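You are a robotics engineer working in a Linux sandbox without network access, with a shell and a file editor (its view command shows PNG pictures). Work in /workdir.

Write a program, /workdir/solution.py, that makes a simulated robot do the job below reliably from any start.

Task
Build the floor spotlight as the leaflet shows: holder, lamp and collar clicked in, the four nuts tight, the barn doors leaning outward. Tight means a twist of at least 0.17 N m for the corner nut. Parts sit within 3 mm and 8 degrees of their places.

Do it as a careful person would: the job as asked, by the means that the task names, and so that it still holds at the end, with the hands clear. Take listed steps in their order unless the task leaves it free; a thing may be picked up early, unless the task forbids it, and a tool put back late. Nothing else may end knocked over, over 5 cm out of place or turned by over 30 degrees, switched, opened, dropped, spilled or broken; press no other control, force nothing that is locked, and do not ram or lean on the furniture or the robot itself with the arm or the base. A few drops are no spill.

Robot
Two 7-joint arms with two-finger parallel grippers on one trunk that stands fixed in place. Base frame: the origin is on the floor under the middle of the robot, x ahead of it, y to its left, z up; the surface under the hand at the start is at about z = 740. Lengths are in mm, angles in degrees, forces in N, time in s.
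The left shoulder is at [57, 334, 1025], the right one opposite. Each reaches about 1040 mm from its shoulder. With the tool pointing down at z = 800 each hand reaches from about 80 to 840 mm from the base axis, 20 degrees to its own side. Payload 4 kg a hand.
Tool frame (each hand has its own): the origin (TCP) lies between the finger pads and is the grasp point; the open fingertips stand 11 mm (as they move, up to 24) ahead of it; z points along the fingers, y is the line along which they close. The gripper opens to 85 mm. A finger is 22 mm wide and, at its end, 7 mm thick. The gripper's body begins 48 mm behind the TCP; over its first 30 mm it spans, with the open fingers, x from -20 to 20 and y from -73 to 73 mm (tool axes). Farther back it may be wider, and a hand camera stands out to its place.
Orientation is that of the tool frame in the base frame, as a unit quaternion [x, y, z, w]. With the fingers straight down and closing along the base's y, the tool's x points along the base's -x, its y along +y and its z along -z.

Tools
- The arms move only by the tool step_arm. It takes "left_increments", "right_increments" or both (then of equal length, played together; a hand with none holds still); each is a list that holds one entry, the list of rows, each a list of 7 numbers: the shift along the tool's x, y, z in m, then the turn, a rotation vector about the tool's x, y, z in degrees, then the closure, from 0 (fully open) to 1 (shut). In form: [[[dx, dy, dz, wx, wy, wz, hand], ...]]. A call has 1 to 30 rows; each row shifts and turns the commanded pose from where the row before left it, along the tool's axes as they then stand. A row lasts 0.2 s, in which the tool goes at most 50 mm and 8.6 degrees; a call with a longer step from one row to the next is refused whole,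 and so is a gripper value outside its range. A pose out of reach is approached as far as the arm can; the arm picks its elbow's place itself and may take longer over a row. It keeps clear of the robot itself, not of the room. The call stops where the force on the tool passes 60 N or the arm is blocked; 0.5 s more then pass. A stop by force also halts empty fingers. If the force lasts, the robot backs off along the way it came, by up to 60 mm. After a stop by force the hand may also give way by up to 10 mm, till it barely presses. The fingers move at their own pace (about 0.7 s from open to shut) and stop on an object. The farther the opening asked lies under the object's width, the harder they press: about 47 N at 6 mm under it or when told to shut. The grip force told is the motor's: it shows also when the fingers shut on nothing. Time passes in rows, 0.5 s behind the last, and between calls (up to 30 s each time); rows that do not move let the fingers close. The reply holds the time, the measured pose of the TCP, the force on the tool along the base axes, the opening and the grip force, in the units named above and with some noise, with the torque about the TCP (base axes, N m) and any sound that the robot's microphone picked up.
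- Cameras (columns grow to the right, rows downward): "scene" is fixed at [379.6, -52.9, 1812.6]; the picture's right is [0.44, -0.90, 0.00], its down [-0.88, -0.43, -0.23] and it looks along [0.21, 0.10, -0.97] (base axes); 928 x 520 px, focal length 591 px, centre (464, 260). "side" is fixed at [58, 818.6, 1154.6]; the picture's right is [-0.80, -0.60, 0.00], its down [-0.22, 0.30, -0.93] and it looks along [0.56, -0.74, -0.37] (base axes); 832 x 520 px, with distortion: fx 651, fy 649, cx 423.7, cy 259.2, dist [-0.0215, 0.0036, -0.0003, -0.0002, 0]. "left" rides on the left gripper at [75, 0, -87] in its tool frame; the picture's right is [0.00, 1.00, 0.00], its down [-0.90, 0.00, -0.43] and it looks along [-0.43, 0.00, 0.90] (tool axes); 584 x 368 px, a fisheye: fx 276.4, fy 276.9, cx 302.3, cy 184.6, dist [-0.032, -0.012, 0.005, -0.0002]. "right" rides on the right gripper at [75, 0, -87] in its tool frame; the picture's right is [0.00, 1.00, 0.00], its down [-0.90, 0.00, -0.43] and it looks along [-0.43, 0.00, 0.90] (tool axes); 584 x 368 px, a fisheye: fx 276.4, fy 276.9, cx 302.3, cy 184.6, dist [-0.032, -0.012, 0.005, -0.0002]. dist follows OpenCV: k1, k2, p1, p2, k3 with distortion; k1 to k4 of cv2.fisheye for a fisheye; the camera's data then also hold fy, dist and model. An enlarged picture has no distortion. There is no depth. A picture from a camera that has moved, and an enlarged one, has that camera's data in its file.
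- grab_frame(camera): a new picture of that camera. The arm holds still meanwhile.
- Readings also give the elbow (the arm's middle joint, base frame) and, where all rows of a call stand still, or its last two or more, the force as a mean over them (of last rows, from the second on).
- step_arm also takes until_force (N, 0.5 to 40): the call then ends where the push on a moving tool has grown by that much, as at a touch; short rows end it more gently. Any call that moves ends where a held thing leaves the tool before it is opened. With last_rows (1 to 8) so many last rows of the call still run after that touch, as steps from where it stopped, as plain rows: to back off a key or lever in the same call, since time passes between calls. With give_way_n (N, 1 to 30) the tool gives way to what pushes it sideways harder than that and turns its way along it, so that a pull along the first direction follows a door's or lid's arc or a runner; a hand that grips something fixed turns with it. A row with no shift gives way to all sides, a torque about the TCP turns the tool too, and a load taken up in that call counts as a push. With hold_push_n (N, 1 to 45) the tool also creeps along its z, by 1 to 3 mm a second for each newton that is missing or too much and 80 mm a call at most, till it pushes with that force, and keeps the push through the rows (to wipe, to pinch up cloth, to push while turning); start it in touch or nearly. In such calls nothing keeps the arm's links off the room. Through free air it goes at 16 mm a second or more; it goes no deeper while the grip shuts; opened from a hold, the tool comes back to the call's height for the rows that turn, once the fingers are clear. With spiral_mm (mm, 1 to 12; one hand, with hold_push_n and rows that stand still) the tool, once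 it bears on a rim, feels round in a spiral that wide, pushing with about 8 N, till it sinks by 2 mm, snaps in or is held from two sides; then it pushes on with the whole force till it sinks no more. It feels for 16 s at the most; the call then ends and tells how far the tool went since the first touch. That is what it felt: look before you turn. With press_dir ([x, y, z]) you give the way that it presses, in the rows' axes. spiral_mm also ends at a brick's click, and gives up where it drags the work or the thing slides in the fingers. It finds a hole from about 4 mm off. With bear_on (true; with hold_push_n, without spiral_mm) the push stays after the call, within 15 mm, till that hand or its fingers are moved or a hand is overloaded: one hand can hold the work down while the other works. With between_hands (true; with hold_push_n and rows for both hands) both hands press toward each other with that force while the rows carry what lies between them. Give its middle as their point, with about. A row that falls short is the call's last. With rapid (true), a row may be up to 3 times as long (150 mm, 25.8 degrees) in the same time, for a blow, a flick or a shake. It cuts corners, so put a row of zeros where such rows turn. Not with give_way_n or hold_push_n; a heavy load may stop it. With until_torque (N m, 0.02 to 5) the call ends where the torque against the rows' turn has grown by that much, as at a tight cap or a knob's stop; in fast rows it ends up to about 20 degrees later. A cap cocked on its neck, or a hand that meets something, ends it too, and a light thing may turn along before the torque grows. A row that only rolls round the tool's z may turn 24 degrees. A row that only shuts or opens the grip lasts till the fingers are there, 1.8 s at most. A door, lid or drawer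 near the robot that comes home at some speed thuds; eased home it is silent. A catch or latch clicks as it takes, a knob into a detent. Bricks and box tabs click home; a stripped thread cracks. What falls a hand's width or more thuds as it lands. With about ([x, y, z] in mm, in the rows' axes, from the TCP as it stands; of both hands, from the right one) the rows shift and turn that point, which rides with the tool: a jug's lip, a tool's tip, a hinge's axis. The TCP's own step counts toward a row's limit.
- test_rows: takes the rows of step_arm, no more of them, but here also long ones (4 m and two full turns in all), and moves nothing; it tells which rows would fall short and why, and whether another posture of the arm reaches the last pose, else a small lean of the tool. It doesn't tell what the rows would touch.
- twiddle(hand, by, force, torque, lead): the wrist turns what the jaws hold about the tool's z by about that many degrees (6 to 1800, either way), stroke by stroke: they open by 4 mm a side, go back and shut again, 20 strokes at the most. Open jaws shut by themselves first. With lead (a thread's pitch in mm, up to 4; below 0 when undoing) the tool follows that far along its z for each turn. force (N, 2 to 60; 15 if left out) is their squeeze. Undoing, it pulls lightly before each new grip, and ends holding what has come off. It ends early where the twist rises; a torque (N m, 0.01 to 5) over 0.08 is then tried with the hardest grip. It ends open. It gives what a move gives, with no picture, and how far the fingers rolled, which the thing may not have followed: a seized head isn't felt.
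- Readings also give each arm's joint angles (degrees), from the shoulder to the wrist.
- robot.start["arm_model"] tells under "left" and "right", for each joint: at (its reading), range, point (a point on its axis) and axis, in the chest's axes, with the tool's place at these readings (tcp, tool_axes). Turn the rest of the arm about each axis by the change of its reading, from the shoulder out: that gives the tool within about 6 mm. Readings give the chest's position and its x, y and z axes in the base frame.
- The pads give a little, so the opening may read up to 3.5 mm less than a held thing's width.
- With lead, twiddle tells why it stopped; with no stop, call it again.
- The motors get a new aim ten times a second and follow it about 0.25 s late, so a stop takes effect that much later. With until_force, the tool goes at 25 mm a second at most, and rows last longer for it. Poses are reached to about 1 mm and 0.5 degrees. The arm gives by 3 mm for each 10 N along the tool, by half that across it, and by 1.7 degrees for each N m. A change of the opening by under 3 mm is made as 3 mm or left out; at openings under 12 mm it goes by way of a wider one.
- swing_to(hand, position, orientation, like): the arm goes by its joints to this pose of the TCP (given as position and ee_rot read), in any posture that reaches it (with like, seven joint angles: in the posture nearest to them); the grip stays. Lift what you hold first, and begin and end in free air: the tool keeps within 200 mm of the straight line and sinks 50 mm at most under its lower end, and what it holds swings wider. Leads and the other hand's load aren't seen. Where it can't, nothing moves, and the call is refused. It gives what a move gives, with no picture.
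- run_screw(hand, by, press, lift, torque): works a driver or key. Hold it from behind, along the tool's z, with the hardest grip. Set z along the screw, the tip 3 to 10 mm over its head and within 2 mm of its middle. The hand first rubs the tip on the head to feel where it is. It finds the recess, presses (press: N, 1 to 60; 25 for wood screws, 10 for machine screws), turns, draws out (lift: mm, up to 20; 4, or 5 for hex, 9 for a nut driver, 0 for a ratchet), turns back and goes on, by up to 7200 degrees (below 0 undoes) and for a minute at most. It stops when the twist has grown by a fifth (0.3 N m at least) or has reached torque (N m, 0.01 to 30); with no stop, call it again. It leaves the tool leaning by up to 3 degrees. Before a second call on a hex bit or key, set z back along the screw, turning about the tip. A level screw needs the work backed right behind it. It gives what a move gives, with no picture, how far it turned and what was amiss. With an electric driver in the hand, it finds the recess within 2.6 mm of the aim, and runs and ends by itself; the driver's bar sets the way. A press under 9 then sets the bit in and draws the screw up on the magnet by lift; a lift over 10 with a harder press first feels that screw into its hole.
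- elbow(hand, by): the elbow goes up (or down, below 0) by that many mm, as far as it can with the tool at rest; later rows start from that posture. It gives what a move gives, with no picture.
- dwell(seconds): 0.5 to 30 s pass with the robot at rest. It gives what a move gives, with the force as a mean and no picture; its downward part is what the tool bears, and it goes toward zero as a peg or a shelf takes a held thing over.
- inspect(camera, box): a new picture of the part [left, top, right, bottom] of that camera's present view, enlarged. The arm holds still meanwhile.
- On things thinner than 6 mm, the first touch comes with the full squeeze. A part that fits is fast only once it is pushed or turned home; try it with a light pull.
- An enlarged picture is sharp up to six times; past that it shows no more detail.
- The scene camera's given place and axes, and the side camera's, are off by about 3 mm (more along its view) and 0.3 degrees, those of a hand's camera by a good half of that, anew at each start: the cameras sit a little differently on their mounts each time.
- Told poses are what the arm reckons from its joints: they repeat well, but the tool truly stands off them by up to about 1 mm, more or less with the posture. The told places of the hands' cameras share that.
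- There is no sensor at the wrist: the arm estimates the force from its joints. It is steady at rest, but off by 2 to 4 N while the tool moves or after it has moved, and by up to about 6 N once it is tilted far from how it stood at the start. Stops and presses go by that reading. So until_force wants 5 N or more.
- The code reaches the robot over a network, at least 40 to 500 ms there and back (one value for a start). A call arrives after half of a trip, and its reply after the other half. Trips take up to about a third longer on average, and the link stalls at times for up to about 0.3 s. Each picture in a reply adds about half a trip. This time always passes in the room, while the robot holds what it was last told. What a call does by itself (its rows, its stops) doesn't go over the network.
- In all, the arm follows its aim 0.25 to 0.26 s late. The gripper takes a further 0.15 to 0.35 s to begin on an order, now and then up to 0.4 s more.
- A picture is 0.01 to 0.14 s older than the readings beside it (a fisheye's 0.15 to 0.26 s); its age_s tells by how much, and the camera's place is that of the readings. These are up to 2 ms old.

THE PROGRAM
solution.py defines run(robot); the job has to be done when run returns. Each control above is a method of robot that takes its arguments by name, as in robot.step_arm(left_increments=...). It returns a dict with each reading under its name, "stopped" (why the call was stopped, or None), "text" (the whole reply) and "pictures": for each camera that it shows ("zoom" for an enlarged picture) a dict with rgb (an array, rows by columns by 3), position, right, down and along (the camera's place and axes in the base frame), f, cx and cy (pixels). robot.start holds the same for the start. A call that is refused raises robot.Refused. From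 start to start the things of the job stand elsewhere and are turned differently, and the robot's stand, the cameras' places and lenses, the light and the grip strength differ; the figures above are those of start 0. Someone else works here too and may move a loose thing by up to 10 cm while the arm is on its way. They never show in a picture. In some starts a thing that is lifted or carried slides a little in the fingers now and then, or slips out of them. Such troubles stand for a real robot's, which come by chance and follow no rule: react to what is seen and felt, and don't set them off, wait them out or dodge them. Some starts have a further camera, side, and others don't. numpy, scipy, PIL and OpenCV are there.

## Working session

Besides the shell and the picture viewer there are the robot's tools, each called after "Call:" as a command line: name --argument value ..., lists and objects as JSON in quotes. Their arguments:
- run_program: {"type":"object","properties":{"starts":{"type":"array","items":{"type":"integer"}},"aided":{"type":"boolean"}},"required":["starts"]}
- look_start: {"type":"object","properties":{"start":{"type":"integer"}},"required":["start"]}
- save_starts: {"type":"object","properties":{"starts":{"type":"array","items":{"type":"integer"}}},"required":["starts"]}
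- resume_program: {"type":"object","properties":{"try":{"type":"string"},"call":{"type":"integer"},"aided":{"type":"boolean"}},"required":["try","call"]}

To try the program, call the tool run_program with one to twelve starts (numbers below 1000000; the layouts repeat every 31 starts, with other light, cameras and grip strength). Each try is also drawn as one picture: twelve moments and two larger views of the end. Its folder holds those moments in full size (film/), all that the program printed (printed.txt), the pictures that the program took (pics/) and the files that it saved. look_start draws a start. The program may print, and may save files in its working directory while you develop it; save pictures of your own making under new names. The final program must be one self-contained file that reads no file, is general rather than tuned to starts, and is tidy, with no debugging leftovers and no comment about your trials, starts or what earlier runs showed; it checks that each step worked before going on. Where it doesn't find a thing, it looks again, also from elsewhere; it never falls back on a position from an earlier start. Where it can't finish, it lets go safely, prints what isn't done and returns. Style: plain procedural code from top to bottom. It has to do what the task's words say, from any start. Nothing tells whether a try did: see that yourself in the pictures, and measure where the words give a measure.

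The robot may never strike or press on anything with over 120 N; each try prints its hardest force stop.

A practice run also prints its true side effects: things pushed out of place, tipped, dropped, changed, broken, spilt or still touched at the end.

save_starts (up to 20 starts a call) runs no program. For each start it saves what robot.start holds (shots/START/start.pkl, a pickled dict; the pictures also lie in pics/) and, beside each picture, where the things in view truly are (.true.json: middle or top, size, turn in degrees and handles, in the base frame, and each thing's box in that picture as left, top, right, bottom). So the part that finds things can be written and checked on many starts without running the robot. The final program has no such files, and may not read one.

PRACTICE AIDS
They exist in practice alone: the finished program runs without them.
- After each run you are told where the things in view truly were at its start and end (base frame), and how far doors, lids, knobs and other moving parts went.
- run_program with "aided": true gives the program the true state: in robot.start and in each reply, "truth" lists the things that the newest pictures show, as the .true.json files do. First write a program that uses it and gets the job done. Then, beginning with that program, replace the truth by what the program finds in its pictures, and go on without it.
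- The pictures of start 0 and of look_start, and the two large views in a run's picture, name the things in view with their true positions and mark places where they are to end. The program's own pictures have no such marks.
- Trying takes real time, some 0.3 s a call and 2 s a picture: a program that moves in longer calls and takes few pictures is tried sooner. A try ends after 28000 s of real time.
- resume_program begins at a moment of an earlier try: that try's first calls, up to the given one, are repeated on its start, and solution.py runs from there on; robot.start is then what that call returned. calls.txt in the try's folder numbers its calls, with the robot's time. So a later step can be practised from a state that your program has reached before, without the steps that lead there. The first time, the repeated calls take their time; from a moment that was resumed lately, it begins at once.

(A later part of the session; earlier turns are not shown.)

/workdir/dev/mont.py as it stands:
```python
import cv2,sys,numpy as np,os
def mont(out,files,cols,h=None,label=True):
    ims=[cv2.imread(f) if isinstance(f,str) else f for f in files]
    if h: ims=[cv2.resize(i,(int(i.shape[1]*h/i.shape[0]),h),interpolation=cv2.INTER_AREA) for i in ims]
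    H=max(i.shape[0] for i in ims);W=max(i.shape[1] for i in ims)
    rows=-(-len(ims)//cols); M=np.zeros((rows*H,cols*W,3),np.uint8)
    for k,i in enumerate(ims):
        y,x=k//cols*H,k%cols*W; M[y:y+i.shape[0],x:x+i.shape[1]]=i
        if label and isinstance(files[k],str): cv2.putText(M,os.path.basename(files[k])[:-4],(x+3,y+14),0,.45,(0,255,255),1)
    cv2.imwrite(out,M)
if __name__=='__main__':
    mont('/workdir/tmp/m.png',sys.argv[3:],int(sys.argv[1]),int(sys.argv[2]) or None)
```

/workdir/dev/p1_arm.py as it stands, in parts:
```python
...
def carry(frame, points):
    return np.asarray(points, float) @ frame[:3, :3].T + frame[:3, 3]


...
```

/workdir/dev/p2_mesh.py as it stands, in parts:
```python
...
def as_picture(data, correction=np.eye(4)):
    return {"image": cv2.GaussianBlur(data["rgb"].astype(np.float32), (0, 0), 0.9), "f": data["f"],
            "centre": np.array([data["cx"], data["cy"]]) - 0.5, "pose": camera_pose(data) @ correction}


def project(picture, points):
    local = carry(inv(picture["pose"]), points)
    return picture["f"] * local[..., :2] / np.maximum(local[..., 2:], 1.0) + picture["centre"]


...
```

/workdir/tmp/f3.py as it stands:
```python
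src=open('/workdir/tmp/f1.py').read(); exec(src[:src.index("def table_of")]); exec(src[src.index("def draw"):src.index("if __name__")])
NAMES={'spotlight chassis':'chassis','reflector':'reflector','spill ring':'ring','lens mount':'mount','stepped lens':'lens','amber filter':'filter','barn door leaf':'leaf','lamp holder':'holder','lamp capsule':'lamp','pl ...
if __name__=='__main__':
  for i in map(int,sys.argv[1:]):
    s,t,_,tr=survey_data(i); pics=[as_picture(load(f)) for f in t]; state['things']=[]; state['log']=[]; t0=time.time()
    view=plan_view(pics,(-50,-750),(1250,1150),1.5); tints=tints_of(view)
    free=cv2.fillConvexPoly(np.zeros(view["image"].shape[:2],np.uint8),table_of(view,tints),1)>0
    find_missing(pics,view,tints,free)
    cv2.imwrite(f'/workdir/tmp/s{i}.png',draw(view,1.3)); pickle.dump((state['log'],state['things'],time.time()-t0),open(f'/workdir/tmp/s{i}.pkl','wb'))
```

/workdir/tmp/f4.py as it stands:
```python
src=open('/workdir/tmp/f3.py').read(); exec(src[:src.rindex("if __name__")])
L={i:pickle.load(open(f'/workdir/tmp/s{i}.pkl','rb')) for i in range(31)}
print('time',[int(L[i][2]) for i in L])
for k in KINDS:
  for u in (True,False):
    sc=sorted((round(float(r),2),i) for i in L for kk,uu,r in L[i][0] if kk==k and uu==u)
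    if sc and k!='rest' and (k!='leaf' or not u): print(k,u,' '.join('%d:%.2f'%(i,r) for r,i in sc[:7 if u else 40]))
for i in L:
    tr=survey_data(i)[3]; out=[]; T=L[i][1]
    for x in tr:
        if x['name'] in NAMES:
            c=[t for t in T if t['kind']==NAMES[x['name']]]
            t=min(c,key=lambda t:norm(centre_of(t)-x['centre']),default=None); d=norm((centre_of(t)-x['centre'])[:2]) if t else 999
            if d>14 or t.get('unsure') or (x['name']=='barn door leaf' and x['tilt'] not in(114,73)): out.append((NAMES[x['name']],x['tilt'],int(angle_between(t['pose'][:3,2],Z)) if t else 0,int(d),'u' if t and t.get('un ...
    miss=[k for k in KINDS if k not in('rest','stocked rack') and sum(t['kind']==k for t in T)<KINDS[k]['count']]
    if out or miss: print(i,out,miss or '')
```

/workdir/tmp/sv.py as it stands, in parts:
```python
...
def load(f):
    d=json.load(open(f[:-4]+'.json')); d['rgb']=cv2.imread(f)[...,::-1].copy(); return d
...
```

```bash
cd /workdir && python3 dev/mont.py 3 480 tmp/s2.png tmp/s5.png tmp/s6.png tmp/s7.png tmp/s9.png tmp/s22.png tmp/s17.png tmp/s16.png tmp/s8.png
```

```text
(no output)
```

View /workdir/tmp/m.png

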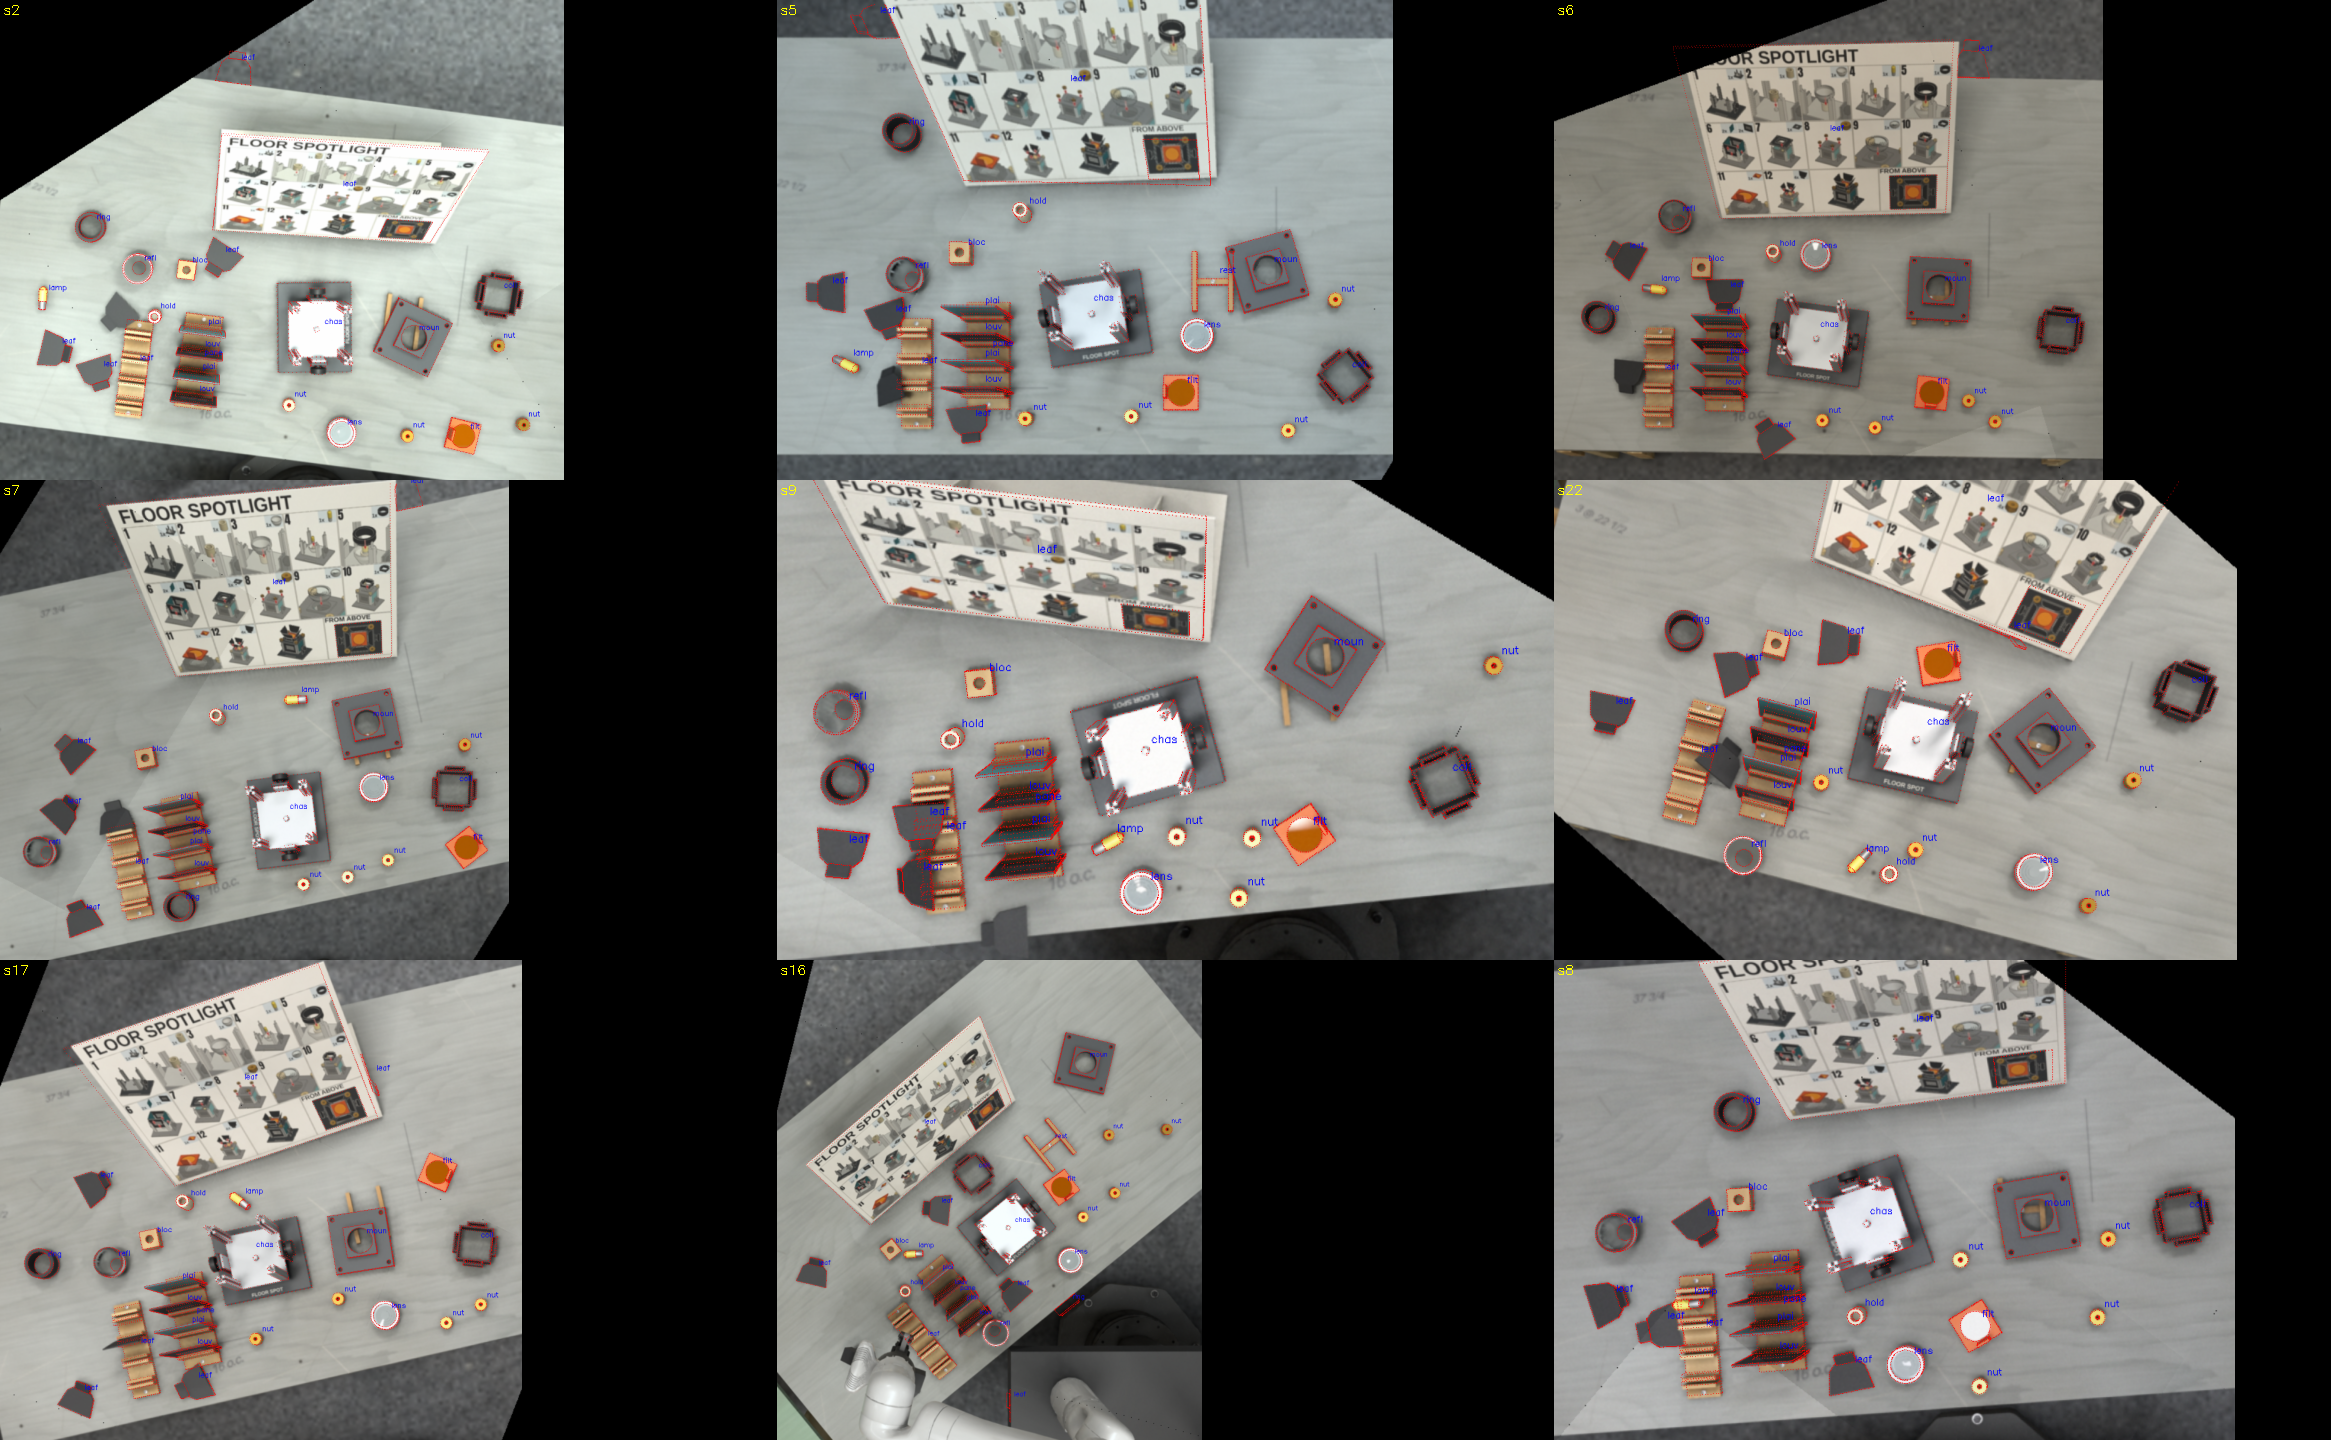

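```bash
cd /workdir
cat > tmp/h1.py <<'E'
for f in ('p1_arm','p2_mesh','p3_parts','p4_find','dbg'): exec(open(f'/workdir/dev/{f}.py').read())
import sys; sys.path[:0]=['/workdir/tmp','/workdir/dev']
from mont import mont
G=pickle.load(open('/workdir/runs/009_start0/geo.pkl','rb'))
print([(x['name'],x.get('w')) for x in G]); print([k for k in G[-1]])
def tip_of(w): return np.interp(w,(0,12,25,40,60,85),(24.1,24.4,24.1,22.8,19.3,11.3))
def boxes(w):
    t=tip_of(w); h=w/2
    B=[(-11,11,h,h+7.5,t-37.5,t),(-8,8,h,h+13.5,t-40,t-7),(-14,14,h-4,h+31,t-58,t-35),(-20,20,0,max(63,h+31),-105,t-50),(-38,38,0,38,-150,-80),(30,100,0,15,-118,-84),(-57,-37,0,20,-108,-68),(-47,47,0,47,-330,-140),(0,85,0,35,-200,-135)]
    return B+[(a,b,-d,-c,e,f) for a,b,c,d,e,f in B]
ims=[]
for x in G:
    if x['name']=='hand':
        p=as_picture(x['pic']); im=x['pic']['rgb'][...,::-1].copy()
        for b in boxes(float(x['w'])):
            for f in box(*b): cv2.polylines(im,[np.int32(project(p,carry(x['pose'],f)).round())],True,(0,0,255),1)
        ims.append(im)
mont('/workdir/tmp/m.png',ims,2)
E
python3 tmp/h1.py
```

```text
[('hand', array(85.2)), ('hand', array(85.2)), ('hand', array(39.6)), ('hand', array(3.6)), ('fingers', array(85.2)), ('fingers', array(60.)), ('fingers', array(40.)), ('fingers', array(25.2)), ('fingers', array(12.)), ('fingers', array(0.)), ('collar', None), ('collar', None)]
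['name', 'pic', 'pose']
```

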